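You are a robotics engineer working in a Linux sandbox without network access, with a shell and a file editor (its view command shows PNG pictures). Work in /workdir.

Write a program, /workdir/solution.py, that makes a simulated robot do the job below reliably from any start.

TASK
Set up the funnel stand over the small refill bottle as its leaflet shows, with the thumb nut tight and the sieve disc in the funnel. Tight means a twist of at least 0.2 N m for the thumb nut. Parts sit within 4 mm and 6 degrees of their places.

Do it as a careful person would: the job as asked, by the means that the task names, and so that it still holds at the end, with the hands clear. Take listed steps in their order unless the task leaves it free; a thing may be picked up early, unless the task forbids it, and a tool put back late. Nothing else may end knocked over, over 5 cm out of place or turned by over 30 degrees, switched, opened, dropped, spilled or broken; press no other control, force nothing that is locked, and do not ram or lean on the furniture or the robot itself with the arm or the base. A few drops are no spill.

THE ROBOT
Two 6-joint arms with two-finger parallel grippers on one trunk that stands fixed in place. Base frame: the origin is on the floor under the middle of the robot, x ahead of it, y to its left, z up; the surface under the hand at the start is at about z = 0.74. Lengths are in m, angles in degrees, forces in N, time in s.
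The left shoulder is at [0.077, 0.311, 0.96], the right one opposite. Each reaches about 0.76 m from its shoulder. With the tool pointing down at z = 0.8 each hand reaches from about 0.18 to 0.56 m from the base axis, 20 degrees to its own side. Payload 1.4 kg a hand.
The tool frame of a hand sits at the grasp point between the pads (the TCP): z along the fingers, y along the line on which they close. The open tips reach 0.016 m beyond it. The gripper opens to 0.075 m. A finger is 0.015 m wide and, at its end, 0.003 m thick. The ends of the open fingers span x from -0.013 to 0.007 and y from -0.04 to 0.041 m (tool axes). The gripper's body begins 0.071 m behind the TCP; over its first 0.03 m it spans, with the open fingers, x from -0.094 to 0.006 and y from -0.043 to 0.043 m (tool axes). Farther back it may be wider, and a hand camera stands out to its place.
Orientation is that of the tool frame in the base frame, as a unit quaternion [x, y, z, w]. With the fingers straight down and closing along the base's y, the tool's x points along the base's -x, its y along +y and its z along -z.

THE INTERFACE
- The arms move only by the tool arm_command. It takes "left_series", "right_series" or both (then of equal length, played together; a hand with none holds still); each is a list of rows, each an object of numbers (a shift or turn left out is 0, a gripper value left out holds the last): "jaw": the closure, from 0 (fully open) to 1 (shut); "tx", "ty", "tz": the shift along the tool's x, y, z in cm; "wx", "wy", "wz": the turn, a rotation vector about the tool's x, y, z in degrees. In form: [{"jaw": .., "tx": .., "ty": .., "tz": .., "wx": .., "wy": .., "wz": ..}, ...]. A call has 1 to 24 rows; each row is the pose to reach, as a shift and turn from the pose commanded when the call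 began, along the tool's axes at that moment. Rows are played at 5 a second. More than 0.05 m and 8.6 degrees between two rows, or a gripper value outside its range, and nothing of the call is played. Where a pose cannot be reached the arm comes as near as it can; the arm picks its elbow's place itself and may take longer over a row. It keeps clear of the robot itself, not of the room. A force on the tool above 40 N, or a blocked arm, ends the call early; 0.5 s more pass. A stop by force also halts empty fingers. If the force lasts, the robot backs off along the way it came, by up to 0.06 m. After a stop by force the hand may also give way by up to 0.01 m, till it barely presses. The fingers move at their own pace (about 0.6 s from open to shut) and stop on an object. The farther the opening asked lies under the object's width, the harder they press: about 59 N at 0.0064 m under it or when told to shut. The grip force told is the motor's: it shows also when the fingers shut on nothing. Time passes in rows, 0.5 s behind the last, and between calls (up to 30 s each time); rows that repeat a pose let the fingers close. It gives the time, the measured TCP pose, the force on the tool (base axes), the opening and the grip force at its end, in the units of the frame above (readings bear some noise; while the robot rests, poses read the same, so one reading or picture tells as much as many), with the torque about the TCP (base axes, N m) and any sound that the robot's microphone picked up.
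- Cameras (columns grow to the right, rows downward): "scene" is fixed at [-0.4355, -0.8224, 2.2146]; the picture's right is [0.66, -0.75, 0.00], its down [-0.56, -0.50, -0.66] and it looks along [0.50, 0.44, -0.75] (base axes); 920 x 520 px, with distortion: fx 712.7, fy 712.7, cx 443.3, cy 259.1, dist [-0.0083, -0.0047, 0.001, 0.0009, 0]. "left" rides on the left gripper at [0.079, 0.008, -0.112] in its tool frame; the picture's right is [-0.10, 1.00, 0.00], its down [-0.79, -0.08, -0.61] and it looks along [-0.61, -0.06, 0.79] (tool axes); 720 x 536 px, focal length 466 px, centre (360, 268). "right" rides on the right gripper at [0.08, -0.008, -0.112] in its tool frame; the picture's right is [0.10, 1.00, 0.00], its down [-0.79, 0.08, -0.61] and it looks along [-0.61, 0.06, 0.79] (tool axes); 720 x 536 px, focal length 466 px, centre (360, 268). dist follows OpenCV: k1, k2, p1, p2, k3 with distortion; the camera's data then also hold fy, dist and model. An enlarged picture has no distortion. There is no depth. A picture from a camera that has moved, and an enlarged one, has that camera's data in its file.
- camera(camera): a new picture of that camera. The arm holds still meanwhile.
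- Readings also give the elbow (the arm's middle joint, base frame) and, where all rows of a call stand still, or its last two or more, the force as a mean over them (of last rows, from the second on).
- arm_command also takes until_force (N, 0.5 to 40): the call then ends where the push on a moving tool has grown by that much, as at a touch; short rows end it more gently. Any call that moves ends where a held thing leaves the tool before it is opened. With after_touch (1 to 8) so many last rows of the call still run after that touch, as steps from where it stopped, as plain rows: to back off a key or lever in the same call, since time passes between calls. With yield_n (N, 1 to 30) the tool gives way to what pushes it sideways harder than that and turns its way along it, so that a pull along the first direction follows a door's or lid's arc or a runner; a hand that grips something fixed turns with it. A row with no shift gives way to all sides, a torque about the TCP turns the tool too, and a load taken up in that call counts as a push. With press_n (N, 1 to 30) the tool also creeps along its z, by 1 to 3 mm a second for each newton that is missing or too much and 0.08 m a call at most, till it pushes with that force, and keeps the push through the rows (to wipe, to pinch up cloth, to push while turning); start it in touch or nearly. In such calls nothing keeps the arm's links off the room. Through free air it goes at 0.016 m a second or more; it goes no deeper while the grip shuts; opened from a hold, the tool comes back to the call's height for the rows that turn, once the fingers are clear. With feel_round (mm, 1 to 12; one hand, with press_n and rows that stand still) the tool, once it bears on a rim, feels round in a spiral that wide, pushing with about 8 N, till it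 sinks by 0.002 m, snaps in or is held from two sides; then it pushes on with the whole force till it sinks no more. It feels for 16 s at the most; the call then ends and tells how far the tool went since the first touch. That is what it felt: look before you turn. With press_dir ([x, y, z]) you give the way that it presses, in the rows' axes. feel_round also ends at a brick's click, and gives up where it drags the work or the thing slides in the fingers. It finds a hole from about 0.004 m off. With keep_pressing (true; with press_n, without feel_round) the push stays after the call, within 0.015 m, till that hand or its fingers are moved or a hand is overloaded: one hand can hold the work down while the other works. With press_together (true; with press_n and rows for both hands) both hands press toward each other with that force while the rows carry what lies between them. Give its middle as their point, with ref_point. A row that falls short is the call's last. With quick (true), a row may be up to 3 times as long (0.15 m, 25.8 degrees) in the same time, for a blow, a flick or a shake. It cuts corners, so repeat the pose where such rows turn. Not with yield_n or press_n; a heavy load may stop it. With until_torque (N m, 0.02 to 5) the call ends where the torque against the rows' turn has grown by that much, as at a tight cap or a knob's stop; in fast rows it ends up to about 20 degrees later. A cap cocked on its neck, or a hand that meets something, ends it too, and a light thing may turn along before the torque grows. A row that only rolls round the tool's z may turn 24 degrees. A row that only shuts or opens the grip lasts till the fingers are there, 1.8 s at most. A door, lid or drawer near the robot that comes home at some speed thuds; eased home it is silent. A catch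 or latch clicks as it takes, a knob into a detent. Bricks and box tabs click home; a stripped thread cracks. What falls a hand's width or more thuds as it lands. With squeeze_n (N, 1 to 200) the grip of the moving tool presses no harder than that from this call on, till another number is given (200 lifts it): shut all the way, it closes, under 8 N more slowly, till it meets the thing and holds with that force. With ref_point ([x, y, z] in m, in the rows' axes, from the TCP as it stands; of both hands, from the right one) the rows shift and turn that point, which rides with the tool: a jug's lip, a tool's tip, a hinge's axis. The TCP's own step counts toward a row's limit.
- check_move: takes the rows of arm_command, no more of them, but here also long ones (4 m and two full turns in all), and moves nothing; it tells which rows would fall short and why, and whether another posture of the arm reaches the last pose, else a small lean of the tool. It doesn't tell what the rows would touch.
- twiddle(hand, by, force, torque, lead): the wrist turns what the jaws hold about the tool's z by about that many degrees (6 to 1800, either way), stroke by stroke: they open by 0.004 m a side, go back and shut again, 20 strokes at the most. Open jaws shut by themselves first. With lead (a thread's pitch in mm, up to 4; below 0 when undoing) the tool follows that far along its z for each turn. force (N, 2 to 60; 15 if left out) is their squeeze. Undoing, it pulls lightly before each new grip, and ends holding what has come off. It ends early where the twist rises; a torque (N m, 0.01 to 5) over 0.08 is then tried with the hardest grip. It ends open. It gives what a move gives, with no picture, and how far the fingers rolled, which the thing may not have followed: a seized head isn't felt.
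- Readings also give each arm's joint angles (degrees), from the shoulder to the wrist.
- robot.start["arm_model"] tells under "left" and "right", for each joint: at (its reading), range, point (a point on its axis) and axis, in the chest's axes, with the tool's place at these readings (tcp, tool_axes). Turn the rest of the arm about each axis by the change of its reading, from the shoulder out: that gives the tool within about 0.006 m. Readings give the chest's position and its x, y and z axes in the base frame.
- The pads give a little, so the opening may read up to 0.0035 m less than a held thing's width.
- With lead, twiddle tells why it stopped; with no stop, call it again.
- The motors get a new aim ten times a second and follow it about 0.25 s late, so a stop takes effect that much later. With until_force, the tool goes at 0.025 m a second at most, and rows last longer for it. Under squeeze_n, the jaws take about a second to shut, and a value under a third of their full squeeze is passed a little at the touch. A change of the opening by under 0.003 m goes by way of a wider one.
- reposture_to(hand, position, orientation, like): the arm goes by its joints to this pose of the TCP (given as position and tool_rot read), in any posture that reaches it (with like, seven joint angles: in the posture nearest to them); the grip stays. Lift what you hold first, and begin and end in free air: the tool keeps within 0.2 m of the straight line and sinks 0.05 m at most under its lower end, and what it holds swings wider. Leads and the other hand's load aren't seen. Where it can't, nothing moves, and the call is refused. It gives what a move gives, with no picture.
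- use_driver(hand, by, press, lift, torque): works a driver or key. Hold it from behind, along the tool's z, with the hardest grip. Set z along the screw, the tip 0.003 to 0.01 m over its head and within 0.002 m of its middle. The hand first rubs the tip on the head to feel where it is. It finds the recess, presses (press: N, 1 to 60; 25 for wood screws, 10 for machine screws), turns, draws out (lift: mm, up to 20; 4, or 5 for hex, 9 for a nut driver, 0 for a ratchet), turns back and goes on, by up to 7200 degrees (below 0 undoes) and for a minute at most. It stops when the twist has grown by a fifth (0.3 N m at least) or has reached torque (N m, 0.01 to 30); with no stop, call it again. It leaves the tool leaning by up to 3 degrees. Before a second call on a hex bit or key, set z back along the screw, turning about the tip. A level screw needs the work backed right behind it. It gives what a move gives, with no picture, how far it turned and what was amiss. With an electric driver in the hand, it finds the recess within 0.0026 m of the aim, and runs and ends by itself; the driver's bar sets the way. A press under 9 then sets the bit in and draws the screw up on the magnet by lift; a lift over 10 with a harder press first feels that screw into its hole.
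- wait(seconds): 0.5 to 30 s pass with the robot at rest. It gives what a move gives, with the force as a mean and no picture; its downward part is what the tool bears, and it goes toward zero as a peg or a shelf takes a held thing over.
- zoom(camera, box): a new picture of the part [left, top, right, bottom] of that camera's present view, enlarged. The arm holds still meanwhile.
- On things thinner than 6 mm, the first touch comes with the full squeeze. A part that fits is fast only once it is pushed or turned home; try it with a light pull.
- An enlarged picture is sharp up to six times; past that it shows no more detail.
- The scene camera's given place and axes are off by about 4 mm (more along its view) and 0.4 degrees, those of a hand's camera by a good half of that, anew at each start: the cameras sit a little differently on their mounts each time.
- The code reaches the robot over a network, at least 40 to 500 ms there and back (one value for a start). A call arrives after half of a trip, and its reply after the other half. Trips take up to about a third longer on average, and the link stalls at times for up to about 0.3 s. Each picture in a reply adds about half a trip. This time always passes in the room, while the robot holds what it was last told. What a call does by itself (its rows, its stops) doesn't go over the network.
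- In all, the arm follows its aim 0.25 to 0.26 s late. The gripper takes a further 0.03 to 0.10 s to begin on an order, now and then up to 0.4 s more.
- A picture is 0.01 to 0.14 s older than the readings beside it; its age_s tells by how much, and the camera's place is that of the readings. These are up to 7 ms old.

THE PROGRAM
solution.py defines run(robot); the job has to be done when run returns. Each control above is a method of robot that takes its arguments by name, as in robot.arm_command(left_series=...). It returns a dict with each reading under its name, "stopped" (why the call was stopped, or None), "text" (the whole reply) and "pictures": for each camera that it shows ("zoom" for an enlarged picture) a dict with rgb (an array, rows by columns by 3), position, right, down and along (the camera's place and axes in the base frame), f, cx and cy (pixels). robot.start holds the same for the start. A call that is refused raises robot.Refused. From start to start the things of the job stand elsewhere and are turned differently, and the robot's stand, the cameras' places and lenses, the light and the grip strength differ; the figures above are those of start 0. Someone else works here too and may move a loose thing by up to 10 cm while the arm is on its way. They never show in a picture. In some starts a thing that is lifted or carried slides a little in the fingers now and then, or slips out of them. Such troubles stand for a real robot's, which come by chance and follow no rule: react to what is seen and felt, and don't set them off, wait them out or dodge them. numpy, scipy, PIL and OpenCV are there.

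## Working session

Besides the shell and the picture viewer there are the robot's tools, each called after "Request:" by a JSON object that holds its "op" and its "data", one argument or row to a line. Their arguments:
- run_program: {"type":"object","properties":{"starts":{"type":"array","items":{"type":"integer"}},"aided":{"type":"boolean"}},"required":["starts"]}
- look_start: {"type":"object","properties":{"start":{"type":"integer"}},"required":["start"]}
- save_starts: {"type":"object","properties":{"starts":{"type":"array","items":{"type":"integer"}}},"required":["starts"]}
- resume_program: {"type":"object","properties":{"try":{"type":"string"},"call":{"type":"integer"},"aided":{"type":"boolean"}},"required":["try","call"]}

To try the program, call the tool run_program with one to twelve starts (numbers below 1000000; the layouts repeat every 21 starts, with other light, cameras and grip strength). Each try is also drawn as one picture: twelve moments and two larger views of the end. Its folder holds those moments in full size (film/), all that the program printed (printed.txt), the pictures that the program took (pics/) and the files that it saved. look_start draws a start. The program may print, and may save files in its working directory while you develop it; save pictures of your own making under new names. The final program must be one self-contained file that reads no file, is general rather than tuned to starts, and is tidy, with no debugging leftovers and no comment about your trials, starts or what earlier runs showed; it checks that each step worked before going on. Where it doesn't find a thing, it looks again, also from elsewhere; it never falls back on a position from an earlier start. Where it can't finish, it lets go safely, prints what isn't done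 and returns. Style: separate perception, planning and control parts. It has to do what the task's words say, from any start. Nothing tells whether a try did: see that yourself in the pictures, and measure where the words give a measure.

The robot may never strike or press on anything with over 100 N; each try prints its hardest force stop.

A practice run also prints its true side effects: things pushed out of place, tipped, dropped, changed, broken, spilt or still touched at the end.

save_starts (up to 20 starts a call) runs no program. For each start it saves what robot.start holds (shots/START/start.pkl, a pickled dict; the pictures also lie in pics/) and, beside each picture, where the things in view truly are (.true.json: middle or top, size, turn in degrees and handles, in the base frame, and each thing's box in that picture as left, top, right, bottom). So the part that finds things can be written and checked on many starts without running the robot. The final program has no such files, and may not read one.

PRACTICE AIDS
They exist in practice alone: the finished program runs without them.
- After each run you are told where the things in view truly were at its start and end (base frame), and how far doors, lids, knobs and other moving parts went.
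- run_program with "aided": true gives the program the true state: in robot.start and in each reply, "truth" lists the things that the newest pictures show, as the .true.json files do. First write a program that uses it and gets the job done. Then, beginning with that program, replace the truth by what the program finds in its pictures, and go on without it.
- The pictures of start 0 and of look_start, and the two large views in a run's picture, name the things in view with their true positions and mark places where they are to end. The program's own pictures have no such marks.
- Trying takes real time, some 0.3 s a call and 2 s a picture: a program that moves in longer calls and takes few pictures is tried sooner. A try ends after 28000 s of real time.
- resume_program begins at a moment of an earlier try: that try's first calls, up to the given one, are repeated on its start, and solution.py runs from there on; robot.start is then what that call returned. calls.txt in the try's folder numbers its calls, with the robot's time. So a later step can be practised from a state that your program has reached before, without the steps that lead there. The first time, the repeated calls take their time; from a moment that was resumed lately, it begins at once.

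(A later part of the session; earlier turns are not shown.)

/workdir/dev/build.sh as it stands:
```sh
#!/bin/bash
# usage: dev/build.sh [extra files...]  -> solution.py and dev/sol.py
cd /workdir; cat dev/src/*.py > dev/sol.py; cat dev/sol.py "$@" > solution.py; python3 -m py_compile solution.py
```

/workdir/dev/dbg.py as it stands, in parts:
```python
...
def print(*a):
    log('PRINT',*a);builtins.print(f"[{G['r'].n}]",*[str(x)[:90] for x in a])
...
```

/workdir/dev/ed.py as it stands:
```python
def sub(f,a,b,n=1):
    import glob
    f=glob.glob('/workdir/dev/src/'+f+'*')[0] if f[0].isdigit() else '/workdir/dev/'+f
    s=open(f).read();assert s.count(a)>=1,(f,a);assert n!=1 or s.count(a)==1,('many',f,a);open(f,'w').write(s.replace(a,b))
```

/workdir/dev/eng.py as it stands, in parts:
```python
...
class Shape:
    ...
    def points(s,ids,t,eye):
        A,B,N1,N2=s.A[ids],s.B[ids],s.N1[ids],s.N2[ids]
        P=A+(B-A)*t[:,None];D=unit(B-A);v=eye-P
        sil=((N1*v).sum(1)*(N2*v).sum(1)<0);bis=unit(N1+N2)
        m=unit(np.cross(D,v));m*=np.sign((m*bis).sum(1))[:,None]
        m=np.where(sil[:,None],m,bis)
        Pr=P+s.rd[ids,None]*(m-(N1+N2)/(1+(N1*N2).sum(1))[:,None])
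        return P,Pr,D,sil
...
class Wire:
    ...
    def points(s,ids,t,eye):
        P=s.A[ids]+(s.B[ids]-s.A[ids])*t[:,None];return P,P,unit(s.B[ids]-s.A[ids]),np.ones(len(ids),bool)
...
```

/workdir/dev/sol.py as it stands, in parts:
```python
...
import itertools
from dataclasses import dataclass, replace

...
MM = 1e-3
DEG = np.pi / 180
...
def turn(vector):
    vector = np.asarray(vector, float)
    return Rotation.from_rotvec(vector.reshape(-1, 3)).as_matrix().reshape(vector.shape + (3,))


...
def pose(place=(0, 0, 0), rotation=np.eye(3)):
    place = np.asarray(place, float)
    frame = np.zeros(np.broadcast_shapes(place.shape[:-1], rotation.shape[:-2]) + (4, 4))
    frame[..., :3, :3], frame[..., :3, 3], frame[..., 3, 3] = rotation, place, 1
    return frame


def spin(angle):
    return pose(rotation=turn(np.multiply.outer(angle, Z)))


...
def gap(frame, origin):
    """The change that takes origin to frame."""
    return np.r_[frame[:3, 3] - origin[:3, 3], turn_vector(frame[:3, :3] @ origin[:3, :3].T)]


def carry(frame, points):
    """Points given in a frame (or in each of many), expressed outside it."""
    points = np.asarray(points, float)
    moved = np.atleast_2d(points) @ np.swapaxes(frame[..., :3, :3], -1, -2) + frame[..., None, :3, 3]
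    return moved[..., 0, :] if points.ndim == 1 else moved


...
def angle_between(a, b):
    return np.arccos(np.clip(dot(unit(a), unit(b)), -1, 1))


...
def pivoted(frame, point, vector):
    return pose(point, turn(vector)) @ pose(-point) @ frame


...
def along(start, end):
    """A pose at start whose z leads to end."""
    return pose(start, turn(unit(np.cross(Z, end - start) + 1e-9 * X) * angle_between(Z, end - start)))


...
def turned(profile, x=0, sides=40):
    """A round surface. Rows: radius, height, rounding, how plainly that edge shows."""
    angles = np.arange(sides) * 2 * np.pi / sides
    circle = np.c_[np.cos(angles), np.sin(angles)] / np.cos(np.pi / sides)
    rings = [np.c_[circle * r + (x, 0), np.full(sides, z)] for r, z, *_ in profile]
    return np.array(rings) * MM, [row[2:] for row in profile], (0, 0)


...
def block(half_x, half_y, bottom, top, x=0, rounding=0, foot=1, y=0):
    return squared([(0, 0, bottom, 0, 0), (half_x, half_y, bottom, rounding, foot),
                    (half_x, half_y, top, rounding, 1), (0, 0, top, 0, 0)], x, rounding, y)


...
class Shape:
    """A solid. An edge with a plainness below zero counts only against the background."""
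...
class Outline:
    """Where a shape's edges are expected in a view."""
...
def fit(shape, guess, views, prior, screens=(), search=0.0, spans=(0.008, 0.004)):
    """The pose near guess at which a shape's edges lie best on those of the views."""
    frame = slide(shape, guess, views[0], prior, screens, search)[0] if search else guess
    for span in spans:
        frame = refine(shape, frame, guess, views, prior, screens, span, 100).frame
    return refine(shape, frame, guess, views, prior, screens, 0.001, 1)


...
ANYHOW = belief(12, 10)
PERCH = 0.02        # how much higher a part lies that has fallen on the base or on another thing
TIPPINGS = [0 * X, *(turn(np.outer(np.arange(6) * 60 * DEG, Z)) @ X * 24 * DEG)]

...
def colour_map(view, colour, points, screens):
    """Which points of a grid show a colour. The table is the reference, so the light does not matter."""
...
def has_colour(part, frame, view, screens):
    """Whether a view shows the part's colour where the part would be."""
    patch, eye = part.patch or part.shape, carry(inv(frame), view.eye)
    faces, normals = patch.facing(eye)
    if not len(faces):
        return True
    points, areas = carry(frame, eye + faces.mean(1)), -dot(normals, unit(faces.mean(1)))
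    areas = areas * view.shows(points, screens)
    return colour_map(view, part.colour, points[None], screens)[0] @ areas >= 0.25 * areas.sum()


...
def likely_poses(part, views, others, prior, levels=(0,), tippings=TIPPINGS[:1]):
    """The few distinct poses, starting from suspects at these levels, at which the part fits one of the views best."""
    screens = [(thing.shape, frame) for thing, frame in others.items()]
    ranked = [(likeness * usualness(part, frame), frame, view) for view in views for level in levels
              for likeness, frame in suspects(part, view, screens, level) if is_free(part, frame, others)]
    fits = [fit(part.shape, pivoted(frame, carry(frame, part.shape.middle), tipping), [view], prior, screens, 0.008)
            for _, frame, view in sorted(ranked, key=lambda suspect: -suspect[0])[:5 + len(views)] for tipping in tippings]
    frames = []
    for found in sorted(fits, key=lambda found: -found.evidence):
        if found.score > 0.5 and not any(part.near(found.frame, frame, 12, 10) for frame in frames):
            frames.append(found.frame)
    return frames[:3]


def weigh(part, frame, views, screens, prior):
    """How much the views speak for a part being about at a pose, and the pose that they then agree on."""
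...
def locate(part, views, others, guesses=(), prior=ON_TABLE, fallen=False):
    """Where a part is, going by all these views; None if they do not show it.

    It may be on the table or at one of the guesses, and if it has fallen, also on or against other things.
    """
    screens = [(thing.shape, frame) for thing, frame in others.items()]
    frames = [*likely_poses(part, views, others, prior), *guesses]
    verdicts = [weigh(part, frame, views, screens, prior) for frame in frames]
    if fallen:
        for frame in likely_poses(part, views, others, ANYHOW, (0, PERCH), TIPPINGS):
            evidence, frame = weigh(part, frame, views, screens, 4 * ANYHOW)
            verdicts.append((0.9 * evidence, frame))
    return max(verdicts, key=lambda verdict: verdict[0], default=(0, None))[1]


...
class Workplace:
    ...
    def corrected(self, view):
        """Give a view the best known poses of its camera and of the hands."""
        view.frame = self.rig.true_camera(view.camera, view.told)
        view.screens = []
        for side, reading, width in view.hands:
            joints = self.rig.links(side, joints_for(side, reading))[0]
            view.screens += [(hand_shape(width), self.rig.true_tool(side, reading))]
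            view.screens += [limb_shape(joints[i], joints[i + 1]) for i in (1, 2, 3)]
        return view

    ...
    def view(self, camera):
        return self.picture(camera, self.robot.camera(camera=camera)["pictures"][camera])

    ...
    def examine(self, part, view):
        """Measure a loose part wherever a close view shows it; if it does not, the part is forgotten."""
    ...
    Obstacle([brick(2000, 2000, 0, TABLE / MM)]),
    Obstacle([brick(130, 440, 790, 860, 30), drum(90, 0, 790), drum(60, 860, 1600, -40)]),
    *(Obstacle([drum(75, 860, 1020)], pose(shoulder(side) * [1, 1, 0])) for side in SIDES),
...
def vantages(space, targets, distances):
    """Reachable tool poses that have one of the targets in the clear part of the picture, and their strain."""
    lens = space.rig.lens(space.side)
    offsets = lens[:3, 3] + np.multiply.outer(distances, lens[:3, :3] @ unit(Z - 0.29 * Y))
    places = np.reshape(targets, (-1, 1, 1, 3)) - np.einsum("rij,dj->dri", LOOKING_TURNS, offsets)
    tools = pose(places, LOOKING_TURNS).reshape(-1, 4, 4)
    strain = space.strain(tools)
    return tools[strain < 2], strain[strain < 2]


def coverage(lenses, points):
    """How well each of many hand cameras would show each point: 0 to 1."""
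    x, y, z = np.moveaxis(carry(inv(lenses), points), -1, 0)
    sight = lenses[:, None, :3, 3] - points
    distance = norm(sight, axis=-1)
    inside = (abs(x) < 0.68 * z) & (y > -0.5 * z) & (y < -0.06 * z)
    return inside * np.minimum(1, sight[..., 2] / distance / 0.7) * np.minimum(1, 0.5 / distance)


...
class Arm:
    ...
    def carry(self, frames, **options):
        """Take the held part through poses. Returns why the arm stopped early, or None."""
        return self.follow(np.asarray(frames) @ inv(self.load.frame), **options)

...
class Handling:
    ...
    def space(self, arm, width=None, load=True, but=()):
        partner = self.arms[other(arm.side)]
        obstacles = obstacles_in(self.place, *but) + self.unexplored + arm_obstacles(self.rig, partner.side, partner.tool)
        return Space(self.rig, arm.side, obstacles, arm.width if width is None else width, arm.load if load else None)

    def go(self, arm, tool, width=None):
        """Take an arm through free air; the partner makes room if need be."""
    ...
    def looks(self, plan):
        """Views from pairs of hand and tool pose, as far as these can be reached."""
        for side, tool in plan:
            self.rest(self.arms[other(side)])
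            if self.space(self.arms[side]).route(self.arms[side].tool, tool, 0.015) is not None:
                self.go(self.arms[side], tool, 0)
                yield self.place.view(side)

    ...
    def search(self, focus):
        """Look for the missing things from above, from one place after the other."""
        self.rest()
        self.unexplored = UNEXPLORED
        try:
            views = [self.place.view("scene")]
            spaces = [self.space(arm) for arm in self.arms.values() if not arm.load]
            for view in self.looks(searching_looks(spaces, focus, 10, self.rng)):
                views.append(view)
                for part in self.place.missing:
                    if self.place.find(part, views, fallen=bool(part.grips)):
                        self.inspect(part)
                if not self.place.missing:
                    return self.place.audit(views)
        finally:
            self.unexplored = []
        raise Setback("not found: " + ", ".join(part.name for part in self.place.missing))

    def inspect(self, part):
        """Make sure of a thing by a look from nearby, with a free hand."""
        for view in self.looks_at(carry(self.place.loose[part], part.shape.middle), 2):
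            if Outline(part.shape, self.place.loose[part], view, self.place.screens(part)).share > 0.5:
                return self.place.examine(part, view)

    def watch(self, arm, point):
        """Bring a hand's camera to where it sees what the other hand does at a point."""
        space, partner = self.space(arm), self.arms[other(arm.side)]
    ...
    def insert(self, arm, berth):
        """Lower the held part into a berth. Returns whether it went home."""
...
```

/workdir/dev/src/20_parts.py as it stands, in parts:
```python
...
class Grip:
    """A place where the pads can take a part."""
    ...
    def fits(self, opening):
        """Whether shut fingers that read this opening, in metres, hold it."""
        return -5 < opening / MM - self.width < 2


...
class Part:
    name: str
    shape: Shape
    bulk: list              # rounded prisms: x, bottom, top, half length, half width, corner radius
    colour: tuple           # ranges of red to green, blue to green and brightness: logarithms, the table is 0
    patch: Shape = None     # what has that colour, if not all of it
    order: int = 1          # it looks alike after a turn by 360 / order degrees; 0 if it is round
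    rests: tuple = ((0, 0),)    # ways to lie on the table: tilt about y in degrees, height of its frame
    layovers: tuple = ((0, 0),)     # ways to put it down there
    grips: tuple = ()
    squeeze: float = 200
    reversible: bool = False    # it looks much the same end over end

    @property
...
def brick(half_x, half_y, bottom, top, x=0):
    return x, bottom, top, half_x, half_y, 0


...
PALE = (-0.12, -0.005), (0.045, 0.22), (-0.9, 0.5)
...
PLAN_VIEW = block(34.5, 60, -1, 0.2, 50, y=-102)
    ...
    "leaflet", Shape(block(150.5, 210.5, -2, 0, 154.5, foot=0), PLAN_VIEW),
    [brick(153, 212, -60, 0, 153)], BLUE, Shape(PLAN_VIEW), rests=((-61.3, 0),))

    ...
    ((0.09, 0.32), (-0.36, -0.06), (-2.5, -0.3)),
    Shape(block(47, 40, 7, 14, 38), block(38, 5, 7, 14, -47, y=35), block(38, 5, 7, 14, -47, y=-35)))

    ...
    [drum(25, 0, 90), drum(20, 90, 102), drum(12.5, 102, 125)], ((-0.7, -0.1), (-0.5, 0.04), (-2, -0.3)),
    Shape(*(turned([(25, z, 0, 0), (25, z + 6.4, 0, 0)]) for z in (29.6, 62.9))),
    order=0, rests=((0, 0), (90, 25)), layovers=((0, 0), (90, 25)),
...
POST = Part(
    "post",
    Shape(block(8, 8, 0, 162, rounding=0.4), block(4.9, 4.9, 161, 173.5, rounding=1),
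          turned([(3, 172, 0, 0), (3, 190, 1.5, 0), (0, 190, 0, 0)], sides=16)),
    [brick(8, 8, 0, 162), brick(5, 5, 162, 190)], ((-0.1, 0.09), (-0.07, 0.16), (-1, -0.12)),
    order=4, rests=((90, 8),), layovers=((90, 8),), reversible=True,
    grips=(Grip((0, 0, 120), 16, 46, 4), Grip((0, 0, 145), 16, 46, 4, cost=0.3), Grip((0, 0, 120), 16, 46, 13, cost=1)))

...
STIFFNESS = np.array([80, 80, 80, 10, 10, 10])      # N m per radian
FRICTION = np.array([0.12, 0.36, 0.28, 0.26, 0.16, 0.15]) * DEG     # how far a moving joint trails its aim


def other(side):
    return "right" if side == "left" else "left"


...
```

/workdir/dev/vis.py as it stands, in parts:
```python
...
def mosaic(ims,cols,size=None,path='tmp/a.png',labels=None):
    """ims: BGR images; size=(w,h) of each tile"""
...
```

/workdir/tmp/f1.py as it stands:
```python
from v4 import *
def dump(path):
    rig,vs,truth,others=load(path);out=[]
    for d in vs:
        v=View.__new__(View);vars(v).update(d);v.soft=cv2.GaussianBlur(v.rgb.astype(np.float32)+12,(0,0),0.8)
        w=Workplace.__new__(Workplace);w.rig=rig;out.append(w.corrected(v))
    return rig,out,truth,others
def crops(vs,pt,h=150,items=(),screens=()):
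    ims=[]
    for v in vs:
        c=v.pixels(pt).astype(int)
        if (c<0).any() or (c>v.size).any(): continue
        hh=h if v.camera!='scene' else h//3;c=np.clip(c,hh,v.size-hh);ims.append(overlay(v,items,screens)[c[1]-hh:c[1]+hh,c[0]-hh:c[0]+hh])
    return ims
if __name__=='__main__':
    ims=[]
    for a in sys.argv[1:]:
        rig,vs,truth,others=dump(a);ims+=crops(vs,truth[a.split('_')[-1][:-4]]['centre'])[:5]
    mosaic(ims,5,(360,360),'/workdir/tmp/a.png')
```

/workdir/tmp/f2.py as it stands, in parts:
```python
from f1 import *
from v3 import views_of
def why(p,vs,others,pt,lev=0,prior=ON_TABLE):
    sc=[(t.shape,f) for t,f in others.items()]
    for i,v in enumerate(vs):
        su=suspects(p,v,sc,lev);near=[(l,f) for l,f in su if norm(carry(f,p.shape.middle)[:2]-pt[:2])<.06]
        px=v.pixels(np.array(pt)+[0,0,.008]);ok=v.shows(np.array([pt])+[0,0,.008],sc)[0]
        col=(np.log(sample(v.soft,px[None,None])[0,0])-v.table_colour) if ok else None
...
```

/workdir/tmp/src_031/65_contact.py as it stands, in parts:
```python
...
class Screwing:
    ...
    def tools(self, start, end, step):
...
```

```bash
cd /workdir; cat > tmp/e1.py <<'EOF'
import sys;sys.path.insert(0,'/workdir/dev')
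from ed import sub
# post colours
sub('20','''    patch: Shape = None ''','''    shade: tuple = None     # likewise, for sides that mirror their surroundings
    patch: Shape = None ''')
sub('20',"BLUE, Shape(PLAN_VIEW), rests","BLUE, patch=Shape(PLAN_VIEW), rests")
sub('20',"    Shape(block(47, 40, 7, 14, 38),","    patch=Shape(block(47, 40, 7, 14, 38),")
sub('20',"    Shape(*(turned([(25, z, 0, 0)","    patch=Shape(*(turned([(25, z, 0, 0)")
sub('20',"brick(5, 5, 162, 190)], ((-0.1, 0.09), (-0.07, 0.16), (-1, -0.12)),","brick(5, 5, 162, 190)], PALE, ((-0.1, 0.09), (-0.07, 0.16), (-1, -0.12)),")
sub('20',"Grip((0, 0, 120), 16, 46, 13, cost=1)))","Grip((0, 0, 120), 16, 46, 13, cost=1),\n           Grip((0, 0, 85), 16, 36, 11, cost=1.2), Grip((0, 0, 45), 16, 36, 11, cost=2)))")
sub('32','''    return colour_map(view, part.colour, points[None], screens)[0] @ areas >= 0.25 * areas.sum()''',
'''    maps = [colour_map(view, colour, points[None], screens)[0] for colour in (part.colour, part.shade) if colour]
    return np.max(maps, 0) @ areas >= 0.25 * areas.sum()''')
# the robot's own platform hides the near table
sub('20','''def other(side):''','''PLATFORM = 130, 440, 790, 860, 30   # under the shoulders: half length, half width, bottom, top, x
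PLATFORM_SHAPE = Shape(block(*PLATFORM))


def other(side):''')
sub('20','''* DEG     # how far a moving joint trails its aim


PLATFORM''','''* DEG     # how far a moving joint trails its aim
PLATFORM''')
sub('40','view.screens = []','view.screens = [(PLATFORM_SHAPE, pose([0.01, 0, 0]))]')
sub('50','brick(130, 440, 790, 860, 30)','brick(*PLATFORM)')
sub('52','''    return inside * np''','''    inside &= points[:, 2] + sight[..., 2] * (points[:, 0] - 0.21) / np.maximum(-sight[..., 0], 1e-3) > PLATFORM[3] * MM
    return inside * np''')
sub('52','''    strain = space.strain(tools)
''','''    tools = tools[tools[:, 0, 3] > 0.16]
    strain = space.strain(tools)
''')
sub('70','''                self.go(self.arms[side], tool, 0)
                yield self.place.view(side)''','''                with suppress(Setback):
                    self.go(self.arms[side], tool, 0)
                yield self.place.view(side)''')
sub('10','from dataclasses','from contextlib import suppress\nfrom dataclasses')
sub('70','''                        self.inspect(part)
''','''                        views += self.inspect(part)
''')
sub('70','''        """Make sure of a thing by a look from nearby, with a free hand."""''','''        """Make sure of a thing by a look from nearby, with a free hand. Returns the views that it went by."""''')
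sub('70','''                return self.place.examine(part, view)
''','''                self.place.examine(part, view)
                return [view]
        return []
''')
EOF
python3 tmp/e1.py; dev/build.sh dev/dbg.py; cd tmp; python3 f2.py | grep -v "\[\]$"; cat > f4.py <<'EOF'
from f1 import *
for a in sys.argv[1:]:
  for path in sorted(glob.glob('/workdir/runs/'+a)):
    rig,vs,truth,others=dump(path[14:]);k=path.split('_')[-1][:-4];p=KEY[k];out=[]
    for n in sorted({2,3,min(5,len(vs)),len(vs)}):
        if n>len(vs): continue
        f=locate(p,vs[:n],others,fallen=True);out.append(f"{n}:"+('-' if f is None else f"{((carry(f,p.shape.middle)-truth[k]['centre'])*1e3).round()} t{angle_between(f[:3,2],Z)/DEG:.0f}"))
    print(path[14:],'t',truth[k]['tilt'],*out,flush=True)
EOF
python3 f4.py '034_start1[01]/find_[12]*post*' '034_start1[67]/find*post*' '034*/find*nut*'
```

```text
1 left shown [-0.05  0.14 -0.08] 4 0.68 [(np.float32(0.65), '0.79/87'), (np.float32(0.64), '0.61/88')]
3 right shown [-0.05  0.12 -0.3 ] 6 0.61 [(np.float32(0.42), '0.69/29'), (np.float32(0.4), '0.74/42')]
4 right shown [-0.03  0.09 -0.17] 6 0.6 [(np.float32(0.52), '0.41/49'), (np.float32(0.52), '0.81/39')]
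7 left shown [-0.06  0.15  0.01] 2 0.73 [(np.float32(0.73), '0.78/89'), (np.float32(0.72), '0.61/91')]
1 left shown [-0.04  0.13  0.3 ] 2 0.73 [(np.float32(0.73), '0.48/78'), (np.float32(0.73), '0.45/81')]
3 left shown [-0.04  0.13  0.32] 4 0.69 [(np.float32(0.69), '0.53/79')]
4 right shown [-0.06  0.16 -0.3 ] 8 0.8 [(np.float32(0.73), '0.44/72'), (np.float32(0.71), '0.48/69')]
4 right shown [-0.03  0.1  -0.9 ] 4 0.48 [(np.float32(0.48), '0.68/54'), (np.float32(0.44), '0.17/116')]
16 left - False 6 0.53 [(np.float32(0.4), '0.16/82'), (np.float32(0.4), '0.64/46')]
034_start10/find_223_post.pkl t 72 2:[ -2.  -1. -24.] t98 3:[ -2.  -1. -24.] t98 5:[132. 111. -45.] t90 11:[132. 113. -45.] t90
034_start10/find_266_post.pkl t 72 2:[  2.  -1. -18.] t84 3:[  2.  -1. -18.] t84 4:[ -5.  -3. -47.] t90
034_start10/find_281_post.pkl t 72 2:[ 26.  13. -47.] t90
034_start10/find_289_post.pkl t 72 2:- 3:- 5:[ 113. -288.  -50.] t105 11:-
034_start11/find_166_post.pkl t 90 2:[11. -1.  0.] t90 3:[11. -1.  0.] t90 5:[13. -2. -0.] t90 11:[13. -3. -0.] t90
034_start11/find_209_post.pkl t 90 2:[11. -1.  1.] t90
034_start11/find_216_post.pkl t 90 2:[-300.  483.    5.] t88
034_start11/find_224_post.pkl t 90 2:[93. 27. 10.] t85 3:[14. -2. -1.] t90 5:[15. -3. -2.] t90 11:[13. -1. -0.] t90
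034_start11/find_260_post.pkl t 90 2:[-299.  483.    6.] t88 3:[12. -1.  0.] t89 4:[13. -1.  0.] t90
034_start11/find_276_post.pkl t 90 2:[6. 0. 4.] t91
034_start11/find_285_post.pkl t 90 2:[-299.  483.    6.] t88
034_start11/find_294_post.pkl t 90 2:[85. 48. 15.] t96 3:[10. -1.  2.] t91 5:[10. -1.  2.] t91 11:[12. -2.  1.] t90
034_start16/find_144_post.pkl t 90 2:-
034_start17/find_164_post.pkl t 90 2:[-2. -4. -1.] t90
034_start0/find_303_nut.pkl t 0 2:[-10.   0.   0.] t0
034_start1/find_263_nut.pkl t 0 2:[-5. -6. 16.] t6
034_start12/find_261_nut.pkl t 180 2:[-1. -2.  1.] t179
034_start12/find_284_nut.pkl t 180 2:[-1. -3.  2.] t179
034_start13/find_316_nut.pkl t 180 2:[-2. -8.  0.] t180
034_start14/find_252_nut.pkl t 0 2:[ 8. -1.  0.] t0
034_start15/find_335_nut.pkl t 0 2:[-0. -2.  0.] t0
034_start2/find_257_nut.pkl t 0 2:[-4.  0. -0.] t0
034_start9/find_250_nut.pkl t 180 2:[-0. -0.  0.] t180
```

```bash
cd /workdir/tmp; cat > f5.py <<'EOF'
from f2 import *
rig,vs,truth,others=dump('034_start16/find_144_post.pkl');print(truth['post']);why(POST,vs,others,np.array(truth['post']['centre']))
ims=crops(vs,truth['post']['centre'])
rig,vs,truth,others=dump('034_start10/find_223_post.pkl');sc=[(t.shape,f) for t,f in others.items()]
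T=pose(truth['post']['centre'],turn(5*DEG*Z)@turn(72*DEG*Y))@pose([0,0,-.095])
for v in vs[1:5]:
    if Outline(POST.shape,T,v,sc).share>.2:
        f=max((fit(POST.shape,T@spin(a*DEG),[v],ANYHOW,sc,.01) for a in(0,30,60)),key=lambda f:f.score);print(f.score,f.length,gap(f.frame,T)*U);ims+=crops([v],truth['post']['centre'],150,[(POST.shape,f.frame)],sc)
for lv in((0,.02),(0,.02,.045)):
    fr=likely_poses(POST,vs[:5],others,ANYHOW,lv,TIPPINGS)
    for f in fr: w=weigh(POST,f,vs[:5],sc,4*ANYHOW);print(lv,(carry(f,POST.shape.middle)-truth['post']['centre'])*1e3,angle_between(f[:3,2],Z)/DEG,w[0])
mosaic(ims,5,(360,360),'/workdir/tmp/a.png')
EOF
python3 f5.py
```

```text
{'name': 'square post', 'centre': [0.605, 0.178, 0.748], 'size': [0.016, 0.016, 0.19], 'yaw': 11.0, 'tilt': 90, 'foot_top_z': [0.74, 0.756]}
0 scene shown [-0.05  0.14 -0.22] 8 0.76 [(np.float32(0.58), '0.63/47'), (np.float32(0.57), '0.81/46')]
1 left - False 0 0 []
0.9510019539987564 70.10000000000001 [ 3.4  2.1  3.5 -3.8  1.6 -1.6]
0.8909534198102513 48.900000000000006 [-2.3  1.8 -1.4  0.  -0.5 -0.1]
0.7903759174063972 41.500000000000014 [ 3.  -1.2  2.  -4.1  0.1 -1. ]
(0, 0.02) [ 40.6 -21.3 -27.7] 95.5531634624887 0
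(0, 0.02) [ 33.7 -24.7 -28.6] 96.7550768566496 0
(0, 0.02) [  96.6 -572.6  -33. ] 72.71055757958844 0
(0, 0.02, 0.045) [  96.8 -561.2   -6.3] 91.02999620216578 0
(0, 0.02, 0.045) [ 96.7 358.9  -5.7] 90.10673853292236 0
(0, 0.02, 0.045) [ 33.7 -24.7 -28.6] 96.7550768566496 0
```

View /workdir/tmp/a.png

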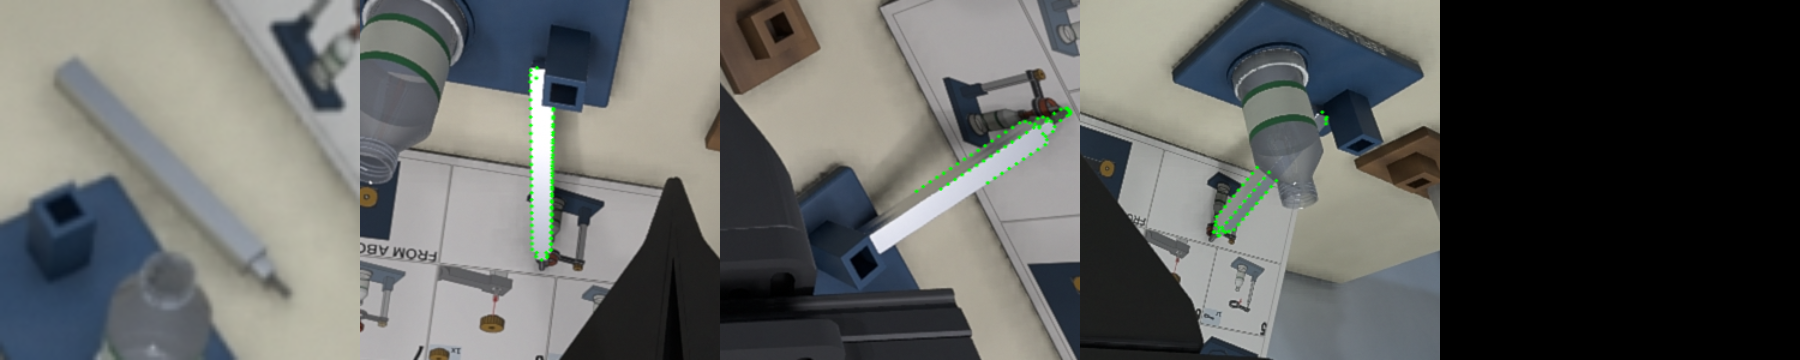

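```bash
cd /workdir; cat > tmp/e1.py <<'EOF'
import sys;sys.path.insert(0,'/workdir/dev')
from ed import sub
sub('32','''    fits = [fit(part.shape, pivoted(frame, carry(frame, part.shape.middle), tipping), [view], prior, screens, 0.008)
            for _, frame, view in sorted(ranked, key=lambda suspect: -suspect[0])[:5 + len(views)] for tipping in tippings]
    frames = []
''','''    fits, frames = [], []
    for _, frame, view in sorted(ranked, key=lambda suspect: -suspect[0])[:5 * len(levels) + len(views)]:
        middle = carry(frame, part.shape.middle)
        for tipping in tippings @ along(view.eye, middle)[:3, :3].T:
            fits.append(fit(part.shape, pivoted(frame, middle, tipping), [view], prior, screens, 0.008))
''')
sub('32','(0, PERCH), TIPPINGS','PERCHES, TIPPINGS')
sub('32','''PERCH = 0.02        # how much higher a part lies that has fallen on the base or on another thing
TIPPINGS = [0 * X, *(turn(np.outer(np.arange(6) * 60 * DEG, Z)) @ X * 24 * DEG)]''','''# How much higher a part may lie that has fallen on or against another thing, and how it may be tipped.
PERCHES = (0, 0.02, 0.045)
TIPPINGS = np.vstack([0 * X, turn(np.outer(np.arange(6) * 60 * DEG, Z)) @ X * 22 * DEG])''')
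EOF
python3 tmp/e1.py; dev/build.sh dev/dbg.py; cd tmp; time python3 f4.py '034_start10/find_[123]*post*' '034_start16/find*post*' > o1.txt & cd /workdir/tmp; python3 v4.py | grep -v " 0 "; wait; cat /workdir/tmp/o1.txt
```

```text
[72, 74, 78, 82, 85, 88, 90] ['scene', 'right', 'left', 'right', 'left', 'right', 'right']
2 1 (array([ 439., -229.,  766.]), 9) 7.1
3 1 (array([ 438., -230.,  767.]), 9) 8.1
4 1 (array([ 436., -230.,  770.]), 8) 10.9
5 1 (array([ 436., -230.,  770.]), 8) 12.4
6 1 (array([ 436., -230.,  770.]), 8) 16.2
[82, 85, 89, 92, 95, 97, 100] ['scene', 'left', 'right', 'right', 'right', 'right', 'right']
2 1 (array([395., -34., 766.]), 22) 6.9
3 1 (array([401., -36., 761.]), 25) 8.6
4 1 (array([399., -36., 761.]), 25) 10.5
5 1 (array([399., -36., 761.]), 25) 11.6
6 1 (array([399., -37., 761.]), 25) 15.2
034_start10/find_223_post.pkl t 72 2:[ -2.  -0. -19.] t78 3:[ -2.  -0. -19.] t78 5:[132. 111. -45.] t90 11:[132. 113. -45.] t90
034_start10/find_266_post.pkl t 72 2:[ -1.  -1. -14.] t81 3:[ -1.  -1. -14.] t81 4:[ -5.  -3. -47.] t90
034_start10/find_281_post.pkl t 72 2:[ 26.  13. -47.] t90
034_start10/find_289_post.pkl t 72 2:[ 36. -20. -37.] t87 3:[ 36. -20. -37.] t87 5:[ 36. -20. -37.] t87 11:[ -4.  -6. -16.] t86
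034_start10/find_326_post.pkl t 72 2:[  24. -196.  -20.] t86 3:[  24. -196.  -20.] t86 5:[ 36.  13. -29.] t102
034_start10/find_344_post.pkl t 72 2:[  87. -316.    0.] t99 3:[ 131. -293.  -36.] t87 5:[ 131. -293.  -36.] t87 6:[ 131. -293.  -36.] t87
034_start10/find_376_post.pkl t 72 2:[  39. -166.  -30.] t107 3:[  39. -166.  -30.] t107 5:[  39. -166.  -30.] t107 11:-
034_start16/find_144_post.pkl t 90 2:-
real	2m9.331s
user	2m0.292s
sys	0m0.155s
```

```bash
cd /workdir; ls; ls dev dev/src; wc -l dev/src/*; cat dev/build.sh; ls runs | tail -15
```

```text
__pycache__
dev
layouts.json
pics
runs
shots
solution.py
start0
tmp
dev:
aid.py
build.sh
conf.py
data.py
dbg.py
ed.py
eng.py
exp006.py
exp007.py
exp012.py
exp014.py
exp015.py
exp016.py
exp017.py
exp018.py
exp019.py
exp020.py
exp021.py
exp022.py
exp023.py
exp024.py
exp025.py
exp026.py
faults.py
lg.sh
lib0.py
off.py
old_cell.py
shapes0.py
show.py
sol.py
src
truthlib.py
vis.py

dev/src:
10_geometry.py
20_parts.py
30_vision.py
32_finding.py
35_rig.py
40_workplace.py
50_planning.py
52_looks.py
55_transfers.py
60_control.py
65_contact.py
70_handling.py
80_job.py
   247 dev/src/10_geometry.py
   295 dev/src/20_parts.py
   210 dev/src/30_vision.py
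   146 dev/src/32_finding.py
   118 dev/src/35_rig.py
   221 dev/src/40_workplace.py
   137 dev/src/50_planning.py
    86 dev/src/52_looks.py
   175 dev/src/55_transfers.py
   123 dev/src/60_control.py
   123 dev/src/65_contact.py
   302 dev/src/70_handling.py
    81 dev/src/80_job.py
  2264 total
#!/bin/bash
# usage: dev/build.sh [extra files...]  -> solution.py and dev/sol.py
cd /workdir; cat dev/src/*.py > dev/sol.py; cat dev/sol.py "$@" > solution.py; python3 -m py_compile solution.py
033_start4
033_start6
033_start9
034_start0
034_start1
034_start10
034_start11
034_start12
034_start13
034_start14
034_start15
034_start16
034_start17
034_start2
034_start9
```

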